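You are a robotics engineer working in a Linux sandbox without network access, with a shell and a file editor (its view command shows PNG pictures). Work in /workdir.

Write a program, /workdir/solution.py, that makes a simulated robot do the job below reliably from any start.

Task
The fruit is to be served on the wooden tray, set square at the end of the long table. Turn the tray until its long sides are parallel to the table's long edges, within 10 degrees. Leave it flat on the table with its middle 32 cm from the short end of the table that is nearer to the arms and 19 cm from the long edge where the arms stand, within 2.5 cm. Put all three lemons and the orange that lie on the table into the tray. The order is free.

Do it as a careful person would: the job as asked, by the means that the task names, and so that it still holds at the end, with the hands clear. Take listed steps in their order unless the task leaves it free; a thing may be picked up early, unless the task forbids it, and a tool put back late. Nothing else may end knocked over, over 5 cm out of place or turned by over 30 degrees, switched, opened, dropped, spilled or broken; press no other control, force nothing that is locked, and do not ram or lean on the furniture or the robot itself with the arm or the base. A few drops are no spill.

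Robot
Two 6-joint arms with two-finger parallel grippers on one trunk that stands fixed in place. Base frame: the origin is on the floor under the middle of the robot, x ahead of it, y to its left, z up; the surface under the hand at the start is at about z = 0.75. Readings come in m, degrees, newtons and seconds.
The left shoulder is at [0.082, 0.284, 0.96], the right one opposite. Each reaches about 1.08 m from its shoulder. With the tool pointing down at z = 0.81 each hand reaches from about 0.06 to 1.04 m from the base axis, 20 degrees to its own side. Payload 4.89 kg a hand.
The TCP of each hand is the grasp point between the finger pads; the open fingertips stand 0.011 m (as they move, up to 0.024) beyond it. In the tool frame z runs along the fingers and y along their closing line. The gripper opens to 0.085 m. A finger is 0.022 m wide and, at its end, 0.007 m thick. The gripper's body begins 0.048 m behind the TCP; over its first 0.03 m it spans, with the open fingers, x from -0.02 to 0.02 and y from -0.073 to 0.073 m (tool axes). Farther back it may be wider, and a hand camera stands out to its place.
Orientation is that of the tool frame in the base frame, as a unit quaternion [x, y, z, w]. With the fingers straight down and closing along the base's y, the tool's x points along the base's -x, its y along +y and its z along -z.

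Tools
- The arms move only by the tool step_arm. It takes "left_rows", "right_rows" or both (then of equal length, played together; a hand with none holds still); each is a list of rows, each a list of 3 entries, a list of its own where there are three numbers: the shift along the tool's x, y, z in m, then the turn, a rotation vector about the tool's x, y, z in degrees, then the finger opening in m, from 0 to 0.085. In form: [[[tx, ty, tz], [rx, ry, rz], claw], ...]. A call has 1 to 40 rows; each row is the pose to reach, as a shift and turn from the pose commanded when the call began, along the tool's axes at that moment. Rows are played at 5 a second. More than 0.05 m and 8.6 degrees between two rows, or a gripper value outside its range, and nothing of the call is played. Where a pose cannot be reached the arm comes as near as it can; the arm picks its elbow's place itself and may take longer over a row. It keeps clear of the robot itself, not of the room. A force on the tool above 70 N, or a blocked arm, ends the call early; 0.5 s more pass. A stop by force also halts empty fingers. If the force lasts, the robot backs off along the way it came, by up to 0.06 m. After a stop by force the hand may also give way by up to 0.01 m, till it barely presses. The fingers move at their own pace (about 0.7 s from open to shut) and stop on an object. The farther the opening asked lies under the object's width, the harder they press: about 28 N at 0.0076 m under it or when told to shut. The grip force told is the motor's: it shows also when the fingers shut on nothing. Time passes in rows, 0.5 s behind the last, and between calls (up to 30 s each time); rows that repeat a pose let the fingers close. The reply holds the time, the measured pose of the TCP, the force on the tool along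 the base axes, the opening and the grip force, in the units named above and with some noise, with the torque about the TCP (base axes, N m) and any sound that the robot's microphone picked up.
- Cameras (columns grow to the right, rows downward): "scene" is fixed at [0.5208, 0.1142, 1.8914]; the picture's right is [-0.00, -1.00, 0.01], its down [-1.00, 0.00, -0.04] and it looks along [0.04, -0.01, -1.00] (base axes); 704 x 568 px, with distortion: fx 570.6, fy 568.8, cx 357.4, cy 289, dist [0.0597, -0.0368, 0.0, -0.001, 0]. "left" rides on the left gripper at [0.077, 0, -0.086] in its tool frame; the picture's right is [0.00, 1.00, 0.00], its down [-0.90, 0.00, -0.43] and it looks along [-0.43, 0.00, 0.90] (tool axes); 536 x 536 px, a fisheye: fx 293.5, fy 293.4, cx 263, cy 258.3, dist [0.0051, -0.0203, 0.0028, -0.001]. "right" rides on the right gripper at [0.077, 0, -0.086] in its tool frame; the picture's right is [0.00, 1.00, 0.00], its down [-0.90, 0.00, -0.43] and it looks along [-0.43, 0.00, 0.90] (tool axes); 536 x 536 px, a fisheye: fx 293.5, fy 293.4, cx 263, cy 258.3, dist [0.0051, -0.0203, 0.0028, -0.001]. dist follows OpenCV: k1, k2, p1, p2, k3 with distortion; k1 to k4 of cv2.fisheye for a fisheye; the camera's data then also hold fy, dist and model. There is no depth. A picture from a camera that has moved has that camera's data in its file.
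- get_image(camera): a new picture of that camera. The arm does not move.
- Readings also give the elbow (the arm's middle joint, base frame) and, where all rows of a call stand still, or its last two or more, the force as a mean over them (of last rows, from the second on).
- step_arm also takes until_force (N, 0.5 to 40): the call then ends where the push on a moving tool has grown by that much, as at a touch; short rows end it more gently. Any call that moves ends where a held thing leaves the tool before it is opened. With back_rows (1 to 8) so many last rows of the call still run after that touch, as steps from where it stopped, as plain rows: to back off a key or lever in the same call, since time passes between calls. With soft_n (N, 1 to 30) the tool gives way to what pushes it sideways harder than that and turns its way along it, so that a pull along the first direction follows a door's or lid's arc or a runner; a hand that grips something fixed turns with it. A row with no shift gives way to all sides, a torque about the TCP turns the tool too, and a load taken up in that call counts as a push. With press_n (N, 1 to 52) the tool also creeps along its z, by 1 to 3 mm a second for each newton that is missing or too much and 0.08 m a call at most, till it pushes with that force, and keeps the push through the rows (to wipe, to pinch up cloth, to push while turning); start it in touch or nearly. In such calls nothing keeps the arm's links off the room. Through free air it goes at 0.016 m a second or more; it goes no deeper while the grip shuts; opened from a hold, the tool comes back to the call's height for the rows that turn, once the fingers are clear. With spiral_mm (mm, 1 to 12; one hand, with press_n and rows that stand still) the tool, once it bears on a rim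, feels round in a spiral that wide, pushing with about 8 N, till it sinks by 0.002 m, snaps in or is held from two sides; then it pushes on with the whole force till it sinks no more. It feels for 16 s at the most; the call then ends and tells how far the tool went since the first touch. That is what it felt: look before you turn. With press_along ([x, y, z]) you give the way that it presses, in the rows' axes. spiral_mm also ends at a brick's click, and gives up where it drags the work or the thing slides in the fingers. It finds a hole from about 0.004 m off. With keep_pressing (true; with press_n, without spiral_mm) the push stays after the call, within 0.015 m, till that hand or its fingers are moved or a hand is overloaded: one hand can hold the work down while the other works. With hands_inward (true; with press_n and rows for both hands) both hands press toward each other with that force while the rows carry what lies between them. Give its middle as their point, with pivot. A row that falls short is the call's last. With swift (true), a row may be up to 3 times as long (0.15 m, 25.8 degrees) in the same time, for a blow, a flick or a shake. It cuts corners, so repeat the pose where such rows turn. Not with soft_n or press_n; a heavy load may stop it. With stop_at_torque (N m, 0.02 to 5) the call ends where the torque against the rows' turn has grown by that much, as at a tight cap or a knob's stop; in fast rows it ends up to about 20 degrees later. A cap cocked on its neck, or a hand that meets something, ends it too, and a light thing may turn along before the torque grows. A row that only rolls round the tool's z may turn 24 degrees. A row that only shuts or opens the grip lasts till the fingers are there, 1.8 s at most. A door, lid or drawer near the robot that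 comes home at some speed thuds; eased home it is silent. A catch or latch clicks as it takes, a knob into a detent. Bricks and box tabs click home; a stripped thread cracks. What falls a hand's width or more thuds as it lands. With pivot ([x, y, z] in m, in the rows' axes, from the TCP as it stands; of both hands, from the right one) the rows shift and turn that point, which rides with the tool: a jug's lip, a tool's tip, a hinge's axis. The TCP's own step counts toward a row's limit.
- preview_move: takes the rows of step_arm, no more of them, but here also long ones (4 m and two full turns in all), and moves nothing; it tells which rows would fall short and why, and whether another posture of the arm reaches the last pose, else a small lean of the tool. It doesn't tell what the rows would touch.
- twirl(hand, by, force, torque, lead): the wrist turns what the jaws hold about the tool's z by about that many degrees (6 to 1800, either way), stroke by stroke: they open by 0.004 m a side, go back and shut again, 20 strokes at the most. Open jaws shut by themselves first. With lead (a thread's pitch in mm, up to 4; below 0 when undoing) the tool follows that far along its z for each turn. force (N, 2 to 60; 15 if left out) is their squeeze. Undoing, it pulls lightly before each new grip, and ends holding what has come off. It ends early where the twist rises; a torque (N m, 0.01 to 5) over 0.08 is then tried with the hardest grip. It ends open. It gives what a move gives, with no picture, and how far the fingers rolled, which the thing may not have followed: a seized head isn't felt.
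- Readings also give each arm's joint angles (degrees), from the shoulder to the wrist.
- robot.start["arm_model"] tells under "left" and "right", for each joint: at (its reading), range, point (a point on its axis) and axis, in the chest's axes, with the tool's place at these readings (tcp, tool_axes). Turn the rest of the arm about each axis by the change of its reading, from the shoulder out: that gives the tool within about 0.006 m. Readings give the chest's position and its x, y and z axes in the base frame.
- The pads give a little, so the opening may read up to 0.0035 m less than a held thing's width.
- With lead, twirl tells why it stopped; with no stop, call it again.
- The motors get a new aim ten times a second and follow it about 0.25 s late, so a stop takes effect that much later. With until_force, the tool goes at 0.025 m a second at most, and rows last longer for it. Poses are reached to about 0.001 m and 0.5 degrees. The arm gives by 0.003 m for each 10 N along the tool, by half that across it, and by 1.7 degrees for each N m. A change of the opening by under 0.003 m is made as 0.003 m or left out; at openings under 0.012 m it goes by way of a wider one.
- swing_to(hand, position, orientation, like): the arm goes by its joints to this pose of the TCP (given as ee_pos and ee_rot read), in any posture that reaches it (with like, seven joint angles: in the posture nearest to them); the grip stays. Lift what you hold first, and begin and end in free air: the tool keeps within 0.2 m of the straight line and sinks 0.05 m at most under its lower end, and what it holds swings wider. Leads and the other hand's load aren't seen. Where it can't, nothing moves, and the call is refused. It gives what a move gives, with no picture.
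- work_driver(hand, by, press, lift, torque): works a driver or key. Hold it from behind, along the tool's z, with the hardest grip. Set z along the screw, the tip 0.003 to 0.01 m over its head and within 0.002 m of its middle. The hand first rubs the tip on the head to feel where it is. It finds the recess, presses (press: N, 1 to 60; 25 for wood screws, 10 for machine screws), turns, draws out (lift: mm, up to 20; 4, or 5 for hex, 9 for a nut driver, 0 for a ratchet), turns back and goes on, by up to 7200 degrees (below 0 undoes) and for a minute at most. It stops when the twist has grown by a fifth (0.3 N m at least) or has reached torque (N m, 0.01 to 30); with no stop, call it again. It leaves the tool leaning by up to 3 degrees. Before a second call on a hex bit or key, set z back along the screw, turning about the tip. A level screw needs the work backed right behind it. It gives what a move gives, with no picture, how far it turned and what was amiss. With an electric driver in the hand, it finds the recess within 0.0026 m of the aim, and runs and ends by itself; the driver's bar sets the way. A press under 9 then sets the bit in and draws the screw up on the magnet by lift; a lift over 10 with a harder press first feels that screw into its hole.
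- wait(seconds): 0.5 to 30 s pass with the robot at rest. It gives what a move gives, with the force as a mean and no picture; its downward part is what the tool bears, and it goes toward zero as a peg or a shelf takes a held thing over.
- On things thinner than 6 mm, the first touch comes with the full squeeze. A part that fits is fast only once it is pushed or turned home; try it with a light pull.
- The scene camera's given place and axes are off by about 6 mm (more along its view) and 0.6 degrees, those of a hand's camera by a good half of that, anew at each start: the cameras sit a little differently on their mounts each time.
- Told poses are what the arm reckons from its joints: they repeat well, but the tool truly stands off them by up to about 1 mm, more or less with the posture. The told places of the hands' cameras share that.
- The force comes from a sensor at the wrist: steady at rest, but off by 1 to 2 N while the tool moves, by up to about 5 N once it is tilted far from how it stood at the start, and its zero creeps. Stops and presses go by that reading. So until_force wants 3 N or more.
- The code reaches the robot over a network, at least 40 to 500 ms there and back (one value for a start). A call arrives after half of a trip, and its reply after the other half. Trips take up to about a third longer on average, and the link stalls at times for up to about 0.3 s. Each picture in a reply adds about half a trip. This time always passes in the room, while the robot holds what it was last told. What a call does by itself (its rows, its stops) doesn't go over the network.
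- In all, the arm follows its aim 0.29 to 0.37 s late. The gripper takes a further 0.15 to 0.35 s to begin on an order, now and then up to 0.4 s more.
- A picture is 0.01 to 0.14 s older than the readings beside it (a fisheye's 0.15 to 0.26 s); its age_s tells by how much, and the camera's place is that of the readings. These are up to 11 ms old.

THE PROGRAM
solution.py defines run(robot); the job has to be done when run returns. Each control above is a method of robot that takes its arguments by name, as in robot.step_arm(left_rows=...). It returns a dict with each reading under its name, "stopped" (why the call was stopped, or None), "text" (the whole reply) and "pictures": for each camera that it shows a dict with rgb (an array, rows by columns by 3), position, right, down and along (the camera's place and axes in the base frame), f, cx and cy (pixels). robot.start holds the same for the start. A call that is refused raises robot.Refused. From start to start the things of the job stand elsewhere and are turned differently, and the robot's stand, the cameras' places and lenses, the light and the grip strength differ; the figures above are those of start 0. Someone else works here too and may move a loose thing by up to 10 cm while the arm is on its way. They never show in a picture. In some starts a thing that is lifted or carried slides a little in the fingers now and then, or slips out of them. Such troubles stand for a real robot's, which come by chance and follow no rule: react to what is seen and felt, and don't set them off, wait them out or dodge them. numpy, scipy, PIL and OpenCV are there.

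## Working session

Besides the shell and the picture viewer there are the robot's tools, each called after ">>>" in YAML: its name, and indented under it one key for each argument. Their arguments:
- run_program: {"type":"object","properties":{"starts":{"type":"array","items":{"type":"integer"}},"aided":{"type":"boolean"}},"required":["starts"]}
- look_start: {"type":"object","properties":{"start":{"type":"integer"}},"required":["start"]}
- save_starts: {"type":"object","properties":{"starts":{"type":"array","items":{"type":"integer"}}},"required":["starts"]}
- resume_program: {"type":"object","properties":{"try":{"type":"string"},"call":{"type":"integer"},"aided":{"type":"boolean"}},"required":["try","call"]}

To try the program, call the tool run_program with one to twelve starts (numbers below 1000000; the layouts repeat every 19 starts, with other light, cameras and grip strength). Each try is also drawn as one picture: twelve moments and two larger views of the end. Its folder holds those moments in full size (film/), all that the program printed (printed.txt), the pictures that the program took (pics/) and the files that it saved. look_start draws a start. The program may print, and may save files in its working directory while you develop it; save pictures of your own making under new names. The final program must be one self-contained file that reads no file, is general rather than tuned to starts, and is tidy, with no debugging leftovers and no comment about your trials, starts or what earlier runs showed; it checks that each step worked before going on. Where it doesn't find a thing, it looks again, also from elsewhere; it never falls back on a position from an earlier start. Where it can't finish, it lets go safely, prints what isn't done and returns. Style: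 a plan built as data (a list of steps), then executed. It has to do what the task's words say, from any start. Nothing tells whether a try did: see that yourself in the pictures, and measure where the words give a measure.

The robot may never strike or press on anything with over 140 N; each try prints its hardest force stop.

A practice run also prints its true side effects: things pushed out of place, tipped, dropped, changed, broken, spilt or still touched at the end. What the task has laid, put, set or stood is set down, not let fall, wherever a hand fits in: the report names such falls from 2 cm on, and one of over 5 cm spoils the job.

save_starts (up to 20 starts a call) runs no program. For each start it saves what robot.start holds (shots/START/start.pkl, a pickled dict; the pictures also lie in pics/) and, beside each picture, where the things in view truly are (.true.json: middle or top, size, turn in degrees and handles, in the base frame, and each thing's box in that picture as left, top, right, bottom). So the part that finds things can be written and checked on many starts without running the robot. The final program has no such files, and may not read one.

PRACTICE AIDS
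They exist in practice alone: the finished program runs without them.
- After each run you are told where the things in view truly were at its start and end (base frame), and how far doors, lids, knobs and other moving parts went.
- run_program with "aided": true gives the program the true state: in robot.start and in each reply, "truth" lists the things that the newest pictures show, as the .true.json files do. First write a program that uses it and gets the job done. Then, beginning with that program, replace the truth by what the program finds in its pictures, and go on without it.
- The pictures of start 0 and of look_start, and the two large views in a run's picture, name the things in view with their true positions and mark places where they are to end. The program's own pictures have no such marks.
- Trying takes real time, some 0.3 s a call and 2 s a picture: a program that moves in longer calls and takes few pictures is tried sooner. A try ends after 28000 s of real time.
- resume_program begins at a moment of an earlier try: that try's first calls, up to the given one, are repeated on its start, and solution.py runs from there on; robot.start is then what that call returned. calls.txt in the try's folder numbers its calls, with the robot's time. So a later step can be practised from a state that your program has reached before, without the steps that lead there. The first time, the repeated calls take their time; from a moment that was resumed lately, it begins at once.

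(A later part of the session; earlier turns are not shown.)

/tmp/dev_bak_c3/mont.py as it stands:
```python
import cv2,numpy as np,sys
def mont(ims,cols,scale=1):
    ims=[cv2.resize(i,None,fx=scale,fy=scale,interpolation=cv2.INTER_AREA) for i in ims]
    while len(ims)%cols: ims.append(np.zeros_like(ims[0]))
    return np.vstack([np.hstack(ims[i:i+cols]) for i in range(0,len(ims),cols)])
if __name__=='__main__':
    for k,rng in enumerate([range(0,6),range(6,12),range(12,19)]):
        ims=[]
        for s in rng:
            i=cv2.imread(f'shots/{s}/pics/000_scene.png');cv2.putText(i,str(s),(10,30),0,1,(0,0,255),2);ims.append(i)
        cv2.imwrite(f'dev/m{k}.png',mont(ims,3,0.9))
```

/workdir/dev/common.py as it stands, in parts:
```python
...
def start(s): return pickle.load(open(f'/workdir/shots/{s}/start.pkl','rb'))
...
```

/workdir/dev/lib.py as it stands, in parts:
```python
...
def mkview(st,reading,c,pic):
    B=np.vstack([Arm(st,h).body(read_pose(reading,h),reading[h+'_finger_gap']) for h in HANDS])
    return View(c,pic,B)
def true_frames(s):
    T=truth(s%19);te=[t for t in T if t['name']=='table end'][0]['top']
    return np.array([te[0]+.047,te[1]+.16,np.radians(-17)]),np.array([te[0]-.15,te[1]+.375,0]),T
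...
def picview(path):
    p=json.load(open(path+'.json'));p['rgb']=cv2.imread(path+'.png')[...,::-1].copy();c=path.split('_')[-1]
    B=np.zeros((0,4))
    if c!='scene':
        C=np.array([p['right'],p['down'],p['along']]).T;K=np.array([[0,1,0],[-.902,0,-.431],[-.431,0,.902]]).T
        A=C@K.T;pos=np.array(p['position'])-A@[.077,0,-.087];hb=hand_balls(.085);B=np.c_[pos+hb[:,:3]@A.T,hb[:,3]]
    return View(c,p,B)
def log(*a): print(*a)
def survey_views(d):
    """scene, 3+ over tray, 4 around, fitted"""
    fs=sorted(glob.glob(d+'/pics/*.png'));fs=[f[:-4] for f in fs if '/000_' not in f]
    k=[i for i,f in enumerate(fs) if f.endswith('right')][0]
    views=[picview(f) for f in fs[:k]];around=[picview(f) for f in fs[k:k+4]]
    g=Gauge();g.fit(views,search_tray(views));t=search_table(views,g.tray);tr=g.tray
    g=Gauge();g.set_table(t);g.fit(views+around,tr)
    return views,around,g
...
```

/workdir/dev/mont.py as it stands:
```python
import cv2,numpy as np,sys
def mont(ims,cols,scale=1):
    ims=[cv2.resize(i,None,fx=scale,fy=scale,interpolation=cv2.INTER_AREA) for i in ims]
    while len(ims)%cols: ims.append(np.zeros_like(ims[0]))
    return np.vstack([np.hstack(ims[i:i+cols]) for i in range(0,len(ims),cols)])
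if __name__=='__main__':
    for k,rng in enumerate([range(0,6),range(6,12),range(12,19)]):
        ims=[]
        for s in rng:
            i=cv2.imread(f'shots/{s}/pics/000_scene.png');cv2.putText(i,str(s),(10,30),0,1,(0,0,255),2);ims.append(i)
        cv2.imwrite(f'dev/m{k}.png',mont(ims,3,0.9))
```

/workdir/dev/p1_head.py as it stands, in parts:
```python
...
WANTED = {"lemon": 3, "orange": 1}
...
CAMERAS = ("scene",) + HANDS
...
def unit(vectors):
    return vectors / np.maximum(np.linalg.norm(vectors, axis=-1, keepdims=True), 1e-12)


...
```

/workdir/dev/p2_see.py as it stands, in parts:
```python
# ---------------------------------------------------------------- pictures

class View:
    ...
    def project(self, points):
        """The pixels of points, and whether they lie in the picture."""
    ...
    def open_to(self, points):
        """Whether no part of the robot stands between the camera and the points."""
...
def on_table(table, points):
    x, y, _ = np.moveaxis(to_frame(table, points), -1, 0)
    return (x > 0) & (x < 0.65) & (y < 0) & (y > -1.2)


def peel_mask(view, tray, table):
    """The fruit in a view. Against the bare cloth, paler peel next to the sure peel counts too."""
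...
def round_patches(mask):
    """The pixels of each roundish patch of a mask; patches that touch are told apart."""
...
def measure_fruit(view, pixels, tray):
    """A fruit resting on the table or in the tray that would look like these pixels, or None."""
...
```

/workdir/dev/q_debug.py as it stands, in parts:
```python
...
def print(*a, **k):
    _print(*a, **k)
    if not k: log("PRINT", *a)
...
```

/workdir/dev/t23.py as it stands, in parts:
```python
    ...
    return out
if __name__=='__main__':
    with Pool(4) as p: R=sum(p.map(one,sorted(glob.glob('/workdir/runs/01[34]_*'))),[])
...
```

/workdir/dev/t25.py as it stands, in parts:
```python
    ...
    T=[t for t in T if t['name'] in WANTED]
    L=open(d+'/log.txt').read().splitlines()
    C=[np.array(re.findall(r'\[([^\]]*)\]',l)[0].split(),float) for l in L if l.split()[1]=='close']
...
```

```bash
cd /workdir; cp solution.py /tmp/solution_v1.py; cat dev/common.py; ls shots | wc -l
```

```text
import pickle,json,numpy as np,glob
def start(s): return pickle.load(open(f'/workdir/shots/{s}/start.pkl','rb'))
def truth(s):
    out=[];seen=set()
    for c in ['scene','left','right']:
        for t in json.load(open(f'/workdir/shots/{s}/pics/000_{c}.true.json'))['things']:
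            k=(t['name'],tuple(t.get('centre',t.get('top',[]))))
            if k not in seen: seen.add(k);out.append(t)
    return out
79
```

```bash
cd /workdir/dev; cat > t29.py <<'E'
from lib import *
import re,ast,os
def fruits(n):
    tt,tb,T=true_frames(n)
    return tt,tb,[(t['name'],np.array(t['centre']),t['size'][1]/2) for t in T if t['name'] in WANTED]
def dataset():
    D=[]
    for d in sorted(glob.glob('/workdir/shots/*')):
        n=int(d.split('/')[-1]);tt,tb,F=fruits(n)
        for c in CAMERAS: D.append((f'{d}/pics/000_{c}',n,tt,tb,F,'start'))
    for d in sorted(glob.glob('/workdir/runs/01[3489]_*')+glob.glob('/workdir/runs/02*')):
        n=int(d.split('start')[-1]);tt,tb,F=fruits(n);goal=np.array([tb[0]+.181,tb[1]-.3,-.07])
        fs=[f[:-4] for f in sorted(glob.glob(d+'/pics/*.png'))][3:];num=[int(f.split('/')[-1][:3]) for f in fs]
        k=[i for i in range(len(fs)-2) if [f.split('_')[-1] for f in fs[i:i+3]]==['scene','left','right'] and num[i+2]-num[i]==2][0]
        for f in fs[:k]: D.append((f,n,tt,tb,F,'survey'))
        for f in fs[k+3:k+6]: D.append((f,n,goal,tb,F,'survey'))
        close=[i for i in range(k+6,len(fs)-1) if fs[i+1].endswith('scene') and num[i+1]==num[i]+1][:4]
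        for i in close:
            v=picview(fs[i]);aim=v.origin+v.axes[2]*.21
            D.append((fs[i],n,goal,tb,[min(F,key=lambda f:np.linalg.norm(f[1]-aim))],'close'))
        E=None
        if os.path.exists(d+'/log.txt'):
            l=[l for l in open(d+'/log.txt') if l.split()[1]=='look'][-1]
            E=[('lemon' if k=='l' else 'orange',np.array([*p,.786 if k=='l' else .793]),.026 if k=='l' else .0345) for k,p,_ in ast.literal_eval(l[l.index('[('):])];last=fs[-3:]
        if n==104:E=[('lemon',np.array([.785,.292,.784]),.025),('lemon',np.array([.665,.301,.785]),.025),('lemon',np.array([.715,.175,.787]),.028),('orange',np.array([.768,.087,.793]),.0345)];last=fs[-7:]
        if E:
            for f in last:D.append((f,n,goal,tb,E,'tray'))
    return D
def load_view(f,n):
    if '/shots/' in f:
        st=start(n);c=f.split('_')[-1];return mkview(st,st,c,st['pictures'][c])
    return picview(f)
def one(item):
    f,n,tray,table,F,tag=item;v=load_view(f,n);m=peel_mask(v,tray,table)
    M=[x for x in (measure_fruit(v,px,tray) for px in round_patches(m)) if x and (x.in_tray or on_table(table,x.centre))]
    out=[];used=set()
    for kind,c,r in F:
        rim=c+1.3*r*np.array([[1,0,0],[-1,0,0],[0,1,0],[0,-1,0],[0,0,1]])
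        near=[i for i,x in enumerate(M) if np.linalg.norm(x.centre[:2]-c[:2])<.035];used|=set(near)
        if not(v.project(rim)[1].all() and v.open_to(rim).all()) or unit(c-v.origin)[2]>-.45:continue
        p=v.project(c[None])[0][0];R=v.focal[0]*r/np.linalg.norm(c-v.origin)
        x=min((M[i] for i in near),key=lambda x:np.linalg.norm(x.centre-c),default=None)
        s=int(R*2)+2;im=np.pad(v.picture['rgb'][...,::-1],((s,s),(s,s),(0,0)));mm=np.pad(m,s);a,b=int(p[1]),int(p[0])
        crop=cv2.resize(im[a:a+2*s,b:b+2*s],(100,100));mm=cv2.resize(mm[a:a+2*s,b:b+2*s].astype('u1'),(100,100))>0
        crop[mm&~ndimage.binary_erosion(mm)]=(255,0,0)
        cv2.putText(crop,f"{n} {f.split('/')[-1][:5]}",(0,10),0,.38,(0,0,255))
        out.append(dict(f=f,tag=tag,cam=v.camera,kind=kind,x=x,err=x and np.linalg.norm(x.centre[:2]-c[:2]),dr=x and x.radius-r,crop=crop,bright=float(np.percentile(v.picture['rgb'][max(a-int(R*.6),0):a+int(R*.6)+1,max(b-int(R*.6),0):b+int(R*.6)+1,0],80))))
    false=[(f,x) for i,x in enumerate(M) if i not in used and tag!='close']
    return out,false
def sheet(crops,name='a.png'):
    crops=list(crops)[:112]
    while len(crops)%16:crops.append(np.zeros((100,100,3),'u1'))
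    cv2.imwrite(name,np.vstack([np.hstack(crops[i:i+16]) for i in range(0,len(crops),16)]))
if __name__=='__main__':
    from multiprocessing import Pool
    with Pool(2) as p:RR=p.map(one,dataset(),16)
    R=sum((r[0] for r in RR),[]);FA=sum((r[1] for r in RR),[])
    for tag in('start','survey','close','tray'):
        a=[r for r in R if r['tag']==tag];w=[r for r in a if r['x'] and r['x'].whole]
        print(tag,len(a),'none',sum(r['x'] is None for r in a),'whole',len(w),'wrong kind',sum(bool(r['x']) and r['x'].kind!=r['kind'] for r in a),'err',np.round(np.percentile([r['err']*1000 for r in w],[50,95,100]),1),'dr',np.round(np.percentile([r['dr']*1000 for r in w],[0,5,50,95,100]),1))
    print('false',len(FA),'whole',[(f[-26:],x.kind,x.centre.round(2).tolist()) for f,x in FA if x.whole])
    sheet(r['crop'] for r in sorted((r for r in R if not(r['x'] and r['x'].whole and r['x'].kind==r['kind'])),key=lambda r:-r['bright']))
E
time python t29.py
```

```text
start 729 none 4 whole 684 wrong kind 0 err [ 7.1 18.2 28.9] dr [-3.9 -1.3 -0.1  1.1  2.7]
survey 1389 none 94 whole 1210 wrong kind 0 err [ 6.3 16.7 25. ] dr [-3.6 -1.5 -0.2  1.   2.1]
close 120 none 0 whole 120 wrong kind 0 err [ 4.8  9.6 15.5] dr [-1.8 -1.3 -0.3  0.9  1.6]
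tray 257 none 3 whole 236 wrong kind 1 err [ 4.2 13.3 27. ] dr [-1.3 -0.6  1.1  4.3  6. ]
false 11 whole []
real	0m26.862s
user	0m48.298s
sys	0m1.065s
```

View /workdir/dev/a.png

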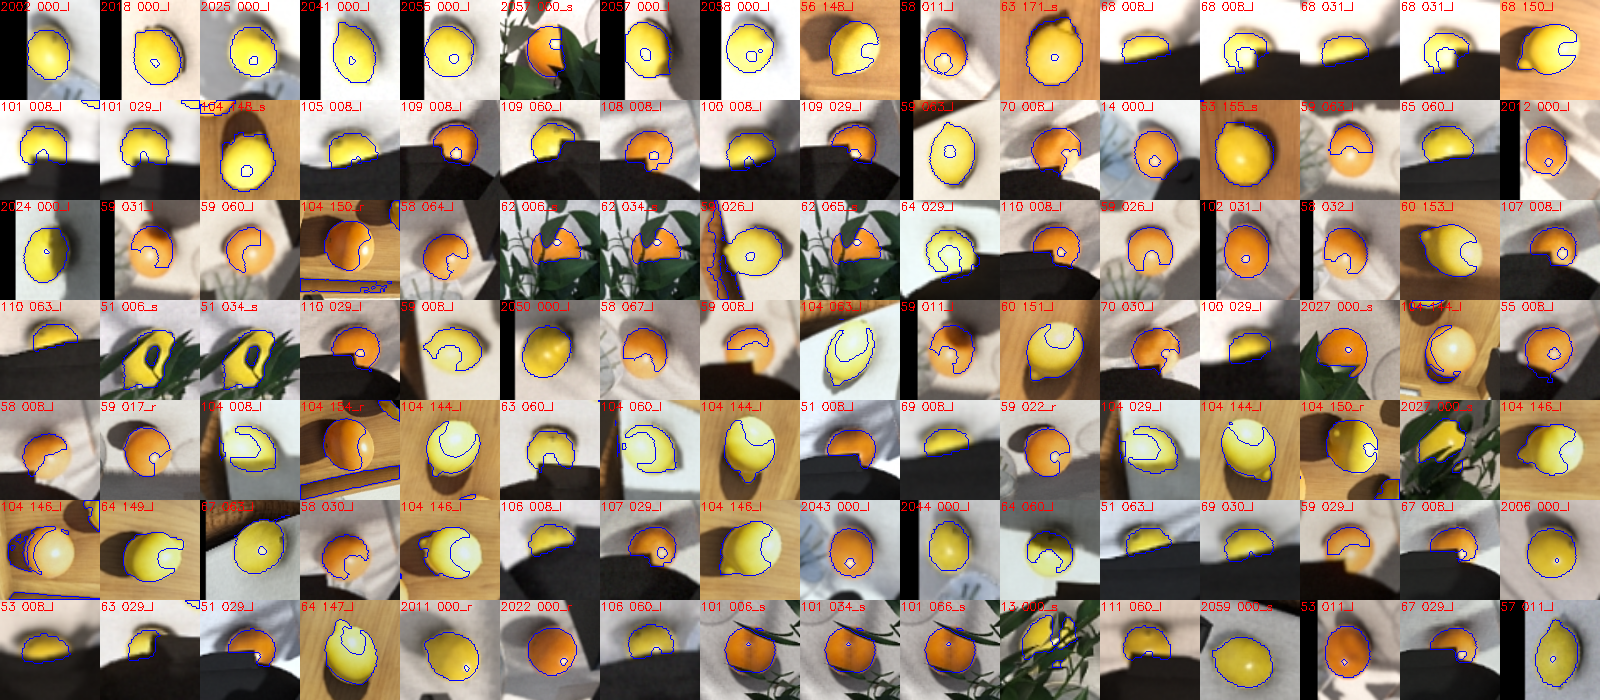

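```bash
cd /workdir; cmp solution.py /tmp/solution_v1.py && echo same; wc -l solution.py; ls runs | tail -30; cat solution.py | sed -n 1,330p
```

```text
same
1177 solution.py
014_start67
014_start68
014_start69
014_start70
015_start71
016_start72
016_start73
016_start74
016_start75
016_start76
016_start77
016_start78
016_start79
017_start80
017_start81
017_start92
017_start95
017_start96
018_start100
018_start101
018_start102
018_start103
018_start104
018_start105
018_start106
018_start107
018_start108
018_start109
018_start110
018_start111
"""Set the wooden tray square at the table's end and serve the fruit on it.

The cameras find the table's corner, the tray, the fruit and what stands in the way.
From that a plan is made as a list of steps. Each step is checked as it is done, and
after any surprise the robot looks again and plans anew.
"""
import itertools
from collections import namedtuple

import cv2
import numpy as np
from scipy import ndimage, sparse
from scipy.sparse.csgraph import dijkstra
from scipy.spatial import ConvexHull
from scipy.spatial.transform import Rotation

# The job. Lengths are in metres, angles in radians.
TABLE_Z = 0.75
FROM_EDGE, FROM_END = 0.19, 0.32
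# The cloth flares out beyond the table top. The tray is aimed so that its place is within
# the tolerance whether it is measured from the top's edges or from the cloth's hem.
HEM_ALLOWANCE = np.array([0.015, 0.018])
WANTED = {"lemon": 3, "orange": 1}

# The things. The tray's x runs across it and its y along it, as the base's do when it is square.
TRAY_HALF = np.array([0.155, 0.229])
TRAY_WALL, TRAY_FLOOR = 0.013, 0.01
SIDE_HEIGHT, END_HEIGHT, END_FLAT = 0.045, 0.065, 0.075
FRUIT_RADIUS = {"lemon": (0.021, 0.032), "orange": (0.029, 0.040)}
FRUIT_STRETCH = {"lemon": 1.33, "orange": 1.0}
VASE_RADIUS, VASE_HEIGHT = 0.061, 0.19
CLUTTER_HEIGHT, BARE_MARGIN = 0.25, 0.17

HANDS = ("left", "right")
CAMERAS = ("scene",) + HANDS
UP = np.array([0.0, 0.0, 1.0])
OPEN = 0.085


def unit(vectors):
    return vectors / np.maximum(np.linalg.norm(vectors, axis=-1, keepdims=True), 1e-12)


def to_base(frame, local):
    """Points given in a frame (x, y, yaw) that lies on the table, in the base frame."""
    c, s = np.cos(frame[2]), np.sin(frame[2])
    return np.asarray(local) @ [[c, s, 0], [-s, c, 0], [0, 0, 1]] + [frame[0], frame[1], TABLE_Z]


def to_frame(frame, points):
    c, s = np.cos(frame[2]), np.sin(frame[2])
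    return (np.asarray(points) - [frame[0], frame[1], TABLE_Z]) @ [[c, -s, 0], [s, c, 0], [0, 0, 1]]


def grid(xs, ys, zs):
    return np.stack(np.meshgrid(xs, ys, zs, indexing="ij"), -1)


def half_turns_off(angle):
    return (angle + np.pi / 2) % np.pi - np.pi / 2


# ---------------------------------------------------------------- pictures

class View:
    """One picture with its camera, its colours and the robot's own parts that block it."""

    def __init__(self, camera, picture, blockers):
        self.camera, self.picture = camera, picture
        self.fisheye = picture.get("model") == "fisheye"
        self.focal = np.array([picture["f"], picture.get("fy", picture["f"])], float)
        self.middle = np.array([picture["cx"], picture["cy"]], float)
        self.dist = np.array(picture.get("dist", np.zeros(5)), float)
        self.mount(np.zeros(6))
        self.blockers = blockers[np.linalg.norm(blockers[:, :3] - self.origin, axis=1) > blockers[:, 3] + 0.004]

        self.rgb = cv2.GaussianBlur(picture["rgb"].astype(np.float32), (0, 0), 0.8) + 4
        self.size = np.array(self.rgb.shape[1::-1])
        some = self.rgb[::4, ::4].reshape(-1, 3)
        pale = some[(some.min(1) > 70) & (some.max(1) < 250) & (some.max(1) < 1.45 * some.min(1))]
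        pale = pale[pale.sum(1) >= np.median(pale.sum(1))] if len(pale) > 50 else np.full((1, 3), 180.0)
        logs = np.log(self.rgb) - np.median(np.log(pale), 0).astype(np.float32)
        self.light = logs.mean(2)
        self.red = logs[..., 0] - logs[..., 1]
        self.yellow = logs[..., 1] - logs[..., 2]
        self.warm = self.red + self.yellow
        self.cloth = 0.1 * self.light - self.warm

    def mount(self, error):
        """Correct the told place of the camera by a shift and a turn along its own axes."""
        axes = np.array([self.picture[name] for name in ("right", "down", "along")], float)
        self.origin = np.asarray(self.picture["position"], float) + error[:3] @ axes
        self.axes = Rotation.from_rotvec(error[3:]).as_matrix() @ axes

    def _bend(self, angle):
        return angle * np.polyval(np.append(self.dist[3::-1], 1), angle ** 2)

    def project(self, points):
        """The pixels of points, and whether they lie in the picture."""
        x, y, z = np.moveaxis((points - self.origin) @ self.axes.T, -1, 0)
        aside = np.hypot(x, y) + 1e-12
        angle = np.arctan2(aside, z)
        if self.fisheye:
            flat = np.stack([x, y], -1) * (self._bend(angle) / aside)[..., None]
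        else:
            k1, k2, p1, p2, k3 = self.dist
            x, y = x / np.maximum(z, 1e-3), y / np.maximum(z, 1e-3)
            r2 = x * x + y * y
            gain = np.polyval([k3, k2, k1, 1], r2)
            flat = np.stack([x * gain + 2 * p1 * x * y + p2 * (r2 + 2 * x * x),
                             y * gain + 2 * p2 * x * y + p1 * (r2 + 2 * y * y)], -1)
        pixels = flat * self.focal + self.middle
        inside = (pixels > 2).all(-1) & (pixels < self.size - 3).all(-1)
        return pixels, inside & (angle < (1.0 if self.fisheye else 0.88))

    def rays(self, pixels):
        flat = (np.asarray(pixels, float) - self.middle) / self.focal
        if self.fisheye:
            bent = np.linalg.norm(flat, axis=1)
            angle = bent.copy()
            for _ in range(5):
                angle += bent - self._bend(angle)
            return np.column_stack([unit(flat) * np.sin(angle)[:, None], np.cos(angle)]) @ self.axes
        flat = cv2.undistortPoints(flat[:, None], np.eye(3), self.dist)[:, 0]
        return unit(np.column_stack([flat, np.ones(len(flat))])) @ self.axes

    def open_to(self, points):
        """Whether no part of the robot stands between the camera and the points."""
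        rays = points - self.origin
        far = np.linalg.norm(rays, axis=-1)
        free = np.ones(far.shape, bool)
        for *centre, radius in self.blockers:
            offset = centre - self.origin
            along = rays @ offset / far
            free &= ~((along > 0) & (along < far) & (offset @ offset - along ** 2 < radius ** 2))
        return free

    def sample(self, image, points):
        """The image's values where the points show, and whether they do show."""
        pixels, inside = self.project(points)
        return read(image, pixels), inside & self.open_to(points)

    def wood(self):
        return (self.warm > 0.3) & (self.red > 0.1) & (self.yellow < 0.25 + 1.3 * self.red)

    def leaves(self):
        return ((self.red < -0.1) & (self.yellow > 0.03) & (self.light < -0.4)) | (self.light < -1.7)

    def peel(self):
        """Lemon and orange, which are more strongly coloured than any wood, even where the sun bleaches them."""
        least = np.minimum(0.33 + 1.6 * np.maximum(self.red, 0), np.maximum(1.02 - self.red, 0.5))
        glare = (self.rgb[..., :2].min(2) > 238) & (self.rgb[..., 2] < 180)
        return glare | ((self.yellow > least) & (self.red > -0.1) & (self.light > -1.9))


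def read(image, pixels):
    where = np.moveaxis(pixels[..., ::-1], -1, 0)
    if image.ndim == 3:
        return np.stack([read(image[..., k], pixels) for k in range(3)], -1)
    return ndimage.map_coordinates(image.astype(np.float32, copy=False), where, order=1, mode="nearest")


# ---------------------------------------------------------------- tray and table

TRAY_CORNERS = np.array([[sx * x, sy * TRAY_HALF[1], z] for sx in (-1, 1) for sy in (-1, 1)
                         for x, z in ((TRAY_HALF[0], 0), (TRAY_HALF[0], SIDE_HEIGHT), (END_FLAT, END_HEIGHT))])


def search_tray(views):
    """The tray's rough frame, from a rectangle matched to the wood seen from above, or None."""
    cell = 0.006
    plane = grid(np.arange(0.2, 1.3, cell), np.arange(-0.5, 1.0, cell), [TABLE_Z + SIDE_HEIGHT])[:, :, 0]
    votes, count = np.zeros(plane.shape[:2]), np.zeros(plane.shape[:2])
    for view in views:
        wood, seen = view.sample(view.wood() | view.peel(), plane)
        votes += seen * (2 * wood - 1)
        count += seen
    votes = (votes / np.maximum(count, 1)).astype(np.float32)
    span = np.arange(-55, 56) * cell
    best, frame = 0.3, None
    for yaw in np.radians(np.arange(-90, 90, 2)):
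        out = (np.abs(to_frame((0, 0, yaw), grid(span, span, [0])[:, :, 0])[..., :2]) - TRAY_HALF).max(-1)
        body, band, ring = out < 0, (out < 0) & (out > -0.03), (out >= 0) & (out < 0.03)
        shape = 0.4 * body / body.sum() + 0.3 * band / band.sum() - 0.3 * ring / ring.sum()
        score = cv2.filter2D(votes, -1, shape.astype(np.float32), borderType=cv2.BORDER_CONSTANT)
        if score.max() > max(best, 0.5):
            best = score.max()
            frame = np.append(plane[np.unravel_index(score.argmax(), score.shape)][:2], yaw)
    return frame


def search_table(views, tray):
    """The frame of the table's near left corner, or None. The cloth is a cooler white than the floor,
    in sun and shade alike, and only edges at the table's height fall together in most views."""
    cell, reach = 0.003, 3
    plane = grid(np.arange(-0.42, 0.5, cell), np.arange(-0.6, 0.5, cell), [0.0])[:, :, 0]
    points = to_base((tray[0], tray[1], 0), plane)
    steps = np.full((len(views), 2) + plane.shape[:2], np.inf)
    for view, seen_steps in zip(views, steps):
        cloth, seen = view.sample(view.cloth, points)
        cloth = ndimage.uniform_filter(cloth, 3)
        seen = ndimage.minimum_filter(seen & (view.sample(view.warm, points)[0] < 0.45), 2 * reach + 1)
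        for axis, inward in ((0, 1), (1, -1)):
            step = inward * (np.roll(cloth, -reach, axis) - np.roll(cloth, reach, axis))
            seen_steps[axis][seen] = np.clip((step[seen] - 0.03) / 0.15, 0, 1)
    count = np.isfinite(steps).sum(0)
    steps = np.where(count >= 2, np.take_along_axis(np.sort(steps, 0), (count[None] - 1) // 2, 0)[0], 0)
    best, frame = 0, None
    for yaw in np.radians(np.arange(-15, 15.1, 0.75)):
        local = to_frame((0, 0, yaw), plane)
        lines = []
        for axis, inward in ((0, 1), (1, -1)):
            bins = np.round(-inward * local[..., axis] / cell).astype(int)
            use = bins > 0.03 / cell
            strength = ndimage.uniform_filter1d(np.bincount(bins[use], steps[axis][use]) * cell, 3)
            lines.append((strength.max(), -inward * strength.argmax() * cell))
        (edge, x), (end, y) = lines
        if min(edge, end) > 0.05 and edge + end > best:
            best, frame = edge + end, np.append(to_base((tray[0], tray[1], yaw), [x, y, 0])[:2], yaw)
    return frame


def tray_outline(view, tray):
    """Points on the tray's outline in this view, in its frame, each with a point a little further along."""
    eye = to_frame(tray, view.origin)
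    flat = eye[:2] + (TRAY_CORNERS[:, :2] - eye[:2]) * (eye[2] / (eye[2] - TRAY_CORNERS[:, 2:]))
    hull = TRAY_CORNERS[ConvexHull(flat).vertices]
    points, ahead = [], []
    for a, b in zip(hull, np.roll(hull, -1, 0)):
        length = np.linalg.norm(b - a)
        if length > 0.05 and (a[1] == b[1] or (a[0] == b[0] and a[2] == b[2] < END_HEIGHT)):
            run = a + np.arange(0.012, length - 0.01, 0.01)[:, None] * (b - a) / length
            points.extend(run)
            ahead.extend(run + 0.001 * (b - a) / length)
    return np.array(points), np.array(ahead)


def table_outline(view, table):
    """The same for the table top's edges, where the camera is far enough in that no hanging cloth shows."""
    eye = to_frame(table, view.origin)
    run = np.arange(0.02, 0.8, 0.01)[:, None]
    points, ahead = np.empty((0, 3)), np.empty((0, 3))
    for depth, way, turn in ((eye[0], [0, -1, 0], 1), (-eye[1], [1, 0, 0], -1)):
        if depth > 0.16 * eye[2]:
            line = run[:55] * way if turn < 0 else run * way
            points, ahead = np.vstack([points, line]), np.vstack([ahead, line + 0.001 * turn * np.array(way)])
    return points, ahead


def find_edges(view, points, ahead, reach, of_tray):
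    """Search across an outline for the true edge: pixels, outward normals, offsets, found, visible."""
    pixels, inside = view.project(points)
    along = unit(view.project(ahead)[0] - pixels)
    normal = np.column_stack([-along[:, 1], along[:, 0]])
    offsets = np.arange(-reach - 3, reach + 3.1, 0.5)
    across = pixels[:, None] + offsets[:, None] * normal[:, None]
    warm = read(view.warm, across)
    signal = np.clip(warm, 0.1, 0.55) if of_tray else read(view.cloth, across)
    smooth = ndimage.uniform_filter1d(signal, 5, axis=1)
    drop = smooth[:, 2:-10] - smooth[:, 10:-2]
    at, rows = drop.argmax(1) + 6, np.arange(len(points))
    if of_tray:
        found = drop.max(1) > 0.15
    else:
        found = (drop.max(1) > 0.08) & (warm[rows, at - 6] < 0.2) & (warm[rows, at + 6] < 0.4)
    colours = read(view.rgb, across[rows[:, None], at[:, None] + np.arange(-6, 7)])
    contrast = colours[:, :2].mean(1) - colours[:, -2:].mean(1)
    share = np.einsum("nkc,nc->nk", colours - colours[:, -2:].mean(1, keepdims=True), contrast)
    share = np.clip(share / ((contrast ** 2).sum(1, keepdims=True) + 1e-6), 0, 1)
    offset = offsets[at] + 0.5 * (share.sum(1) - 6.5)
    visible = inside & view.open_to(points)
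    return pixels, normal, offset, found & visible, visible


class Gauge:
    """The tray's frame, the table's frame and the cameras' mounting errors, fitted together to edges."""

    TRAY, TABLE = slice(0, 3), slice(3, 6)
    MOUNT = {camera: slice(6 + 6 * k, 12 + 6 * k) for k, camera in enumerate(CAMERAS)}

    def __init__(self):
        self.state = np.zeros(24)
        self.spread = np.diag(np.repeat([0.05, 0.05, 0.005, 0.007, 0.0025, 0.004, 0.0025, 0.004], 3) ** 2)
        self.has_table = False

    @property
    def tray(self):
        return self.state[self.TRAY].copy()

    @property
    def table(self):
        return self.state[self.TABLE].copy()

    def mounted(self, view, state=None):
        view.mount((self.state if state is None else state)[self.MOUNT[view.camera]])
        return view

    def set_table(self, frame):
        self.state[self.TABLE], self.has_table = frame, True

    def _equations(self, view, part, state, reach):
        outline = tray_outline if part == self.TRAY else table_outline
        points, ahead = outline(self.mounted(view, state), state[part])
        if not len(points):
            return np.empty((0, 24)), np.empty(0), 0
        pixels, normal, offset, found, visible = find_edges(
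            view, to_base(state[part], points), to_base(state[part], ahead), reach, part == self.TRAY)
        slopes = np.zeros((len(points), 24))
        for k in np.r_[part, self.MOUNT[view.camera]]:
            nudged = state + 1e-5 * np.eye(24)[k]
            moved = self.mounted(view, nudged).project(to_base(nudged[part], points))[0]
            slopes[:, k] = ((moved - pixels) * normal).sum(1) / 1e-5
        return slopes[found], offset[found], visible.sum()

    def fit(self, views, tray):
        """Refine all from a guess of the tray's frame. Nothing is kept unless the tray's outline fits."""
        prior, spread = self.state.copy(), self.spread.copy()
        prior[self.TRAY] = tray
        spread[self.TRAY], spread[:, self.TRAY] = 0, 0
        spread[self.TRAY, self.TRAY] = np.eye(3) * 0.05 ** 2
        known, state = np.linalg.inv(spread), prior.copy()
        parts = [self.TRAY, self.TABLE] if self.has_table else [self.TRAY]
        for reach in (16, 8, 4, 3):
            sets = [self._equations(view, part, state, reach) for part in parts for view in views]
            slopes, offsets = np.vstack([s[0] for s in sets]), np.concatenate([s[1] for s in sets])
            step = np.zeros(24)
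            for scale in np.geomspace(reach, 1.0, 6):
                weights = 1 / (1 + ((offsets - slopes @ step) / scale) ** 2) ** 2 / 2.0 ** 2
                information = known + slopes.T @ (slopes * weights[:, None])
                step = np.linalg.solve(information, known @ (prior - state) + slopes.T @ (weights * offsets))
```

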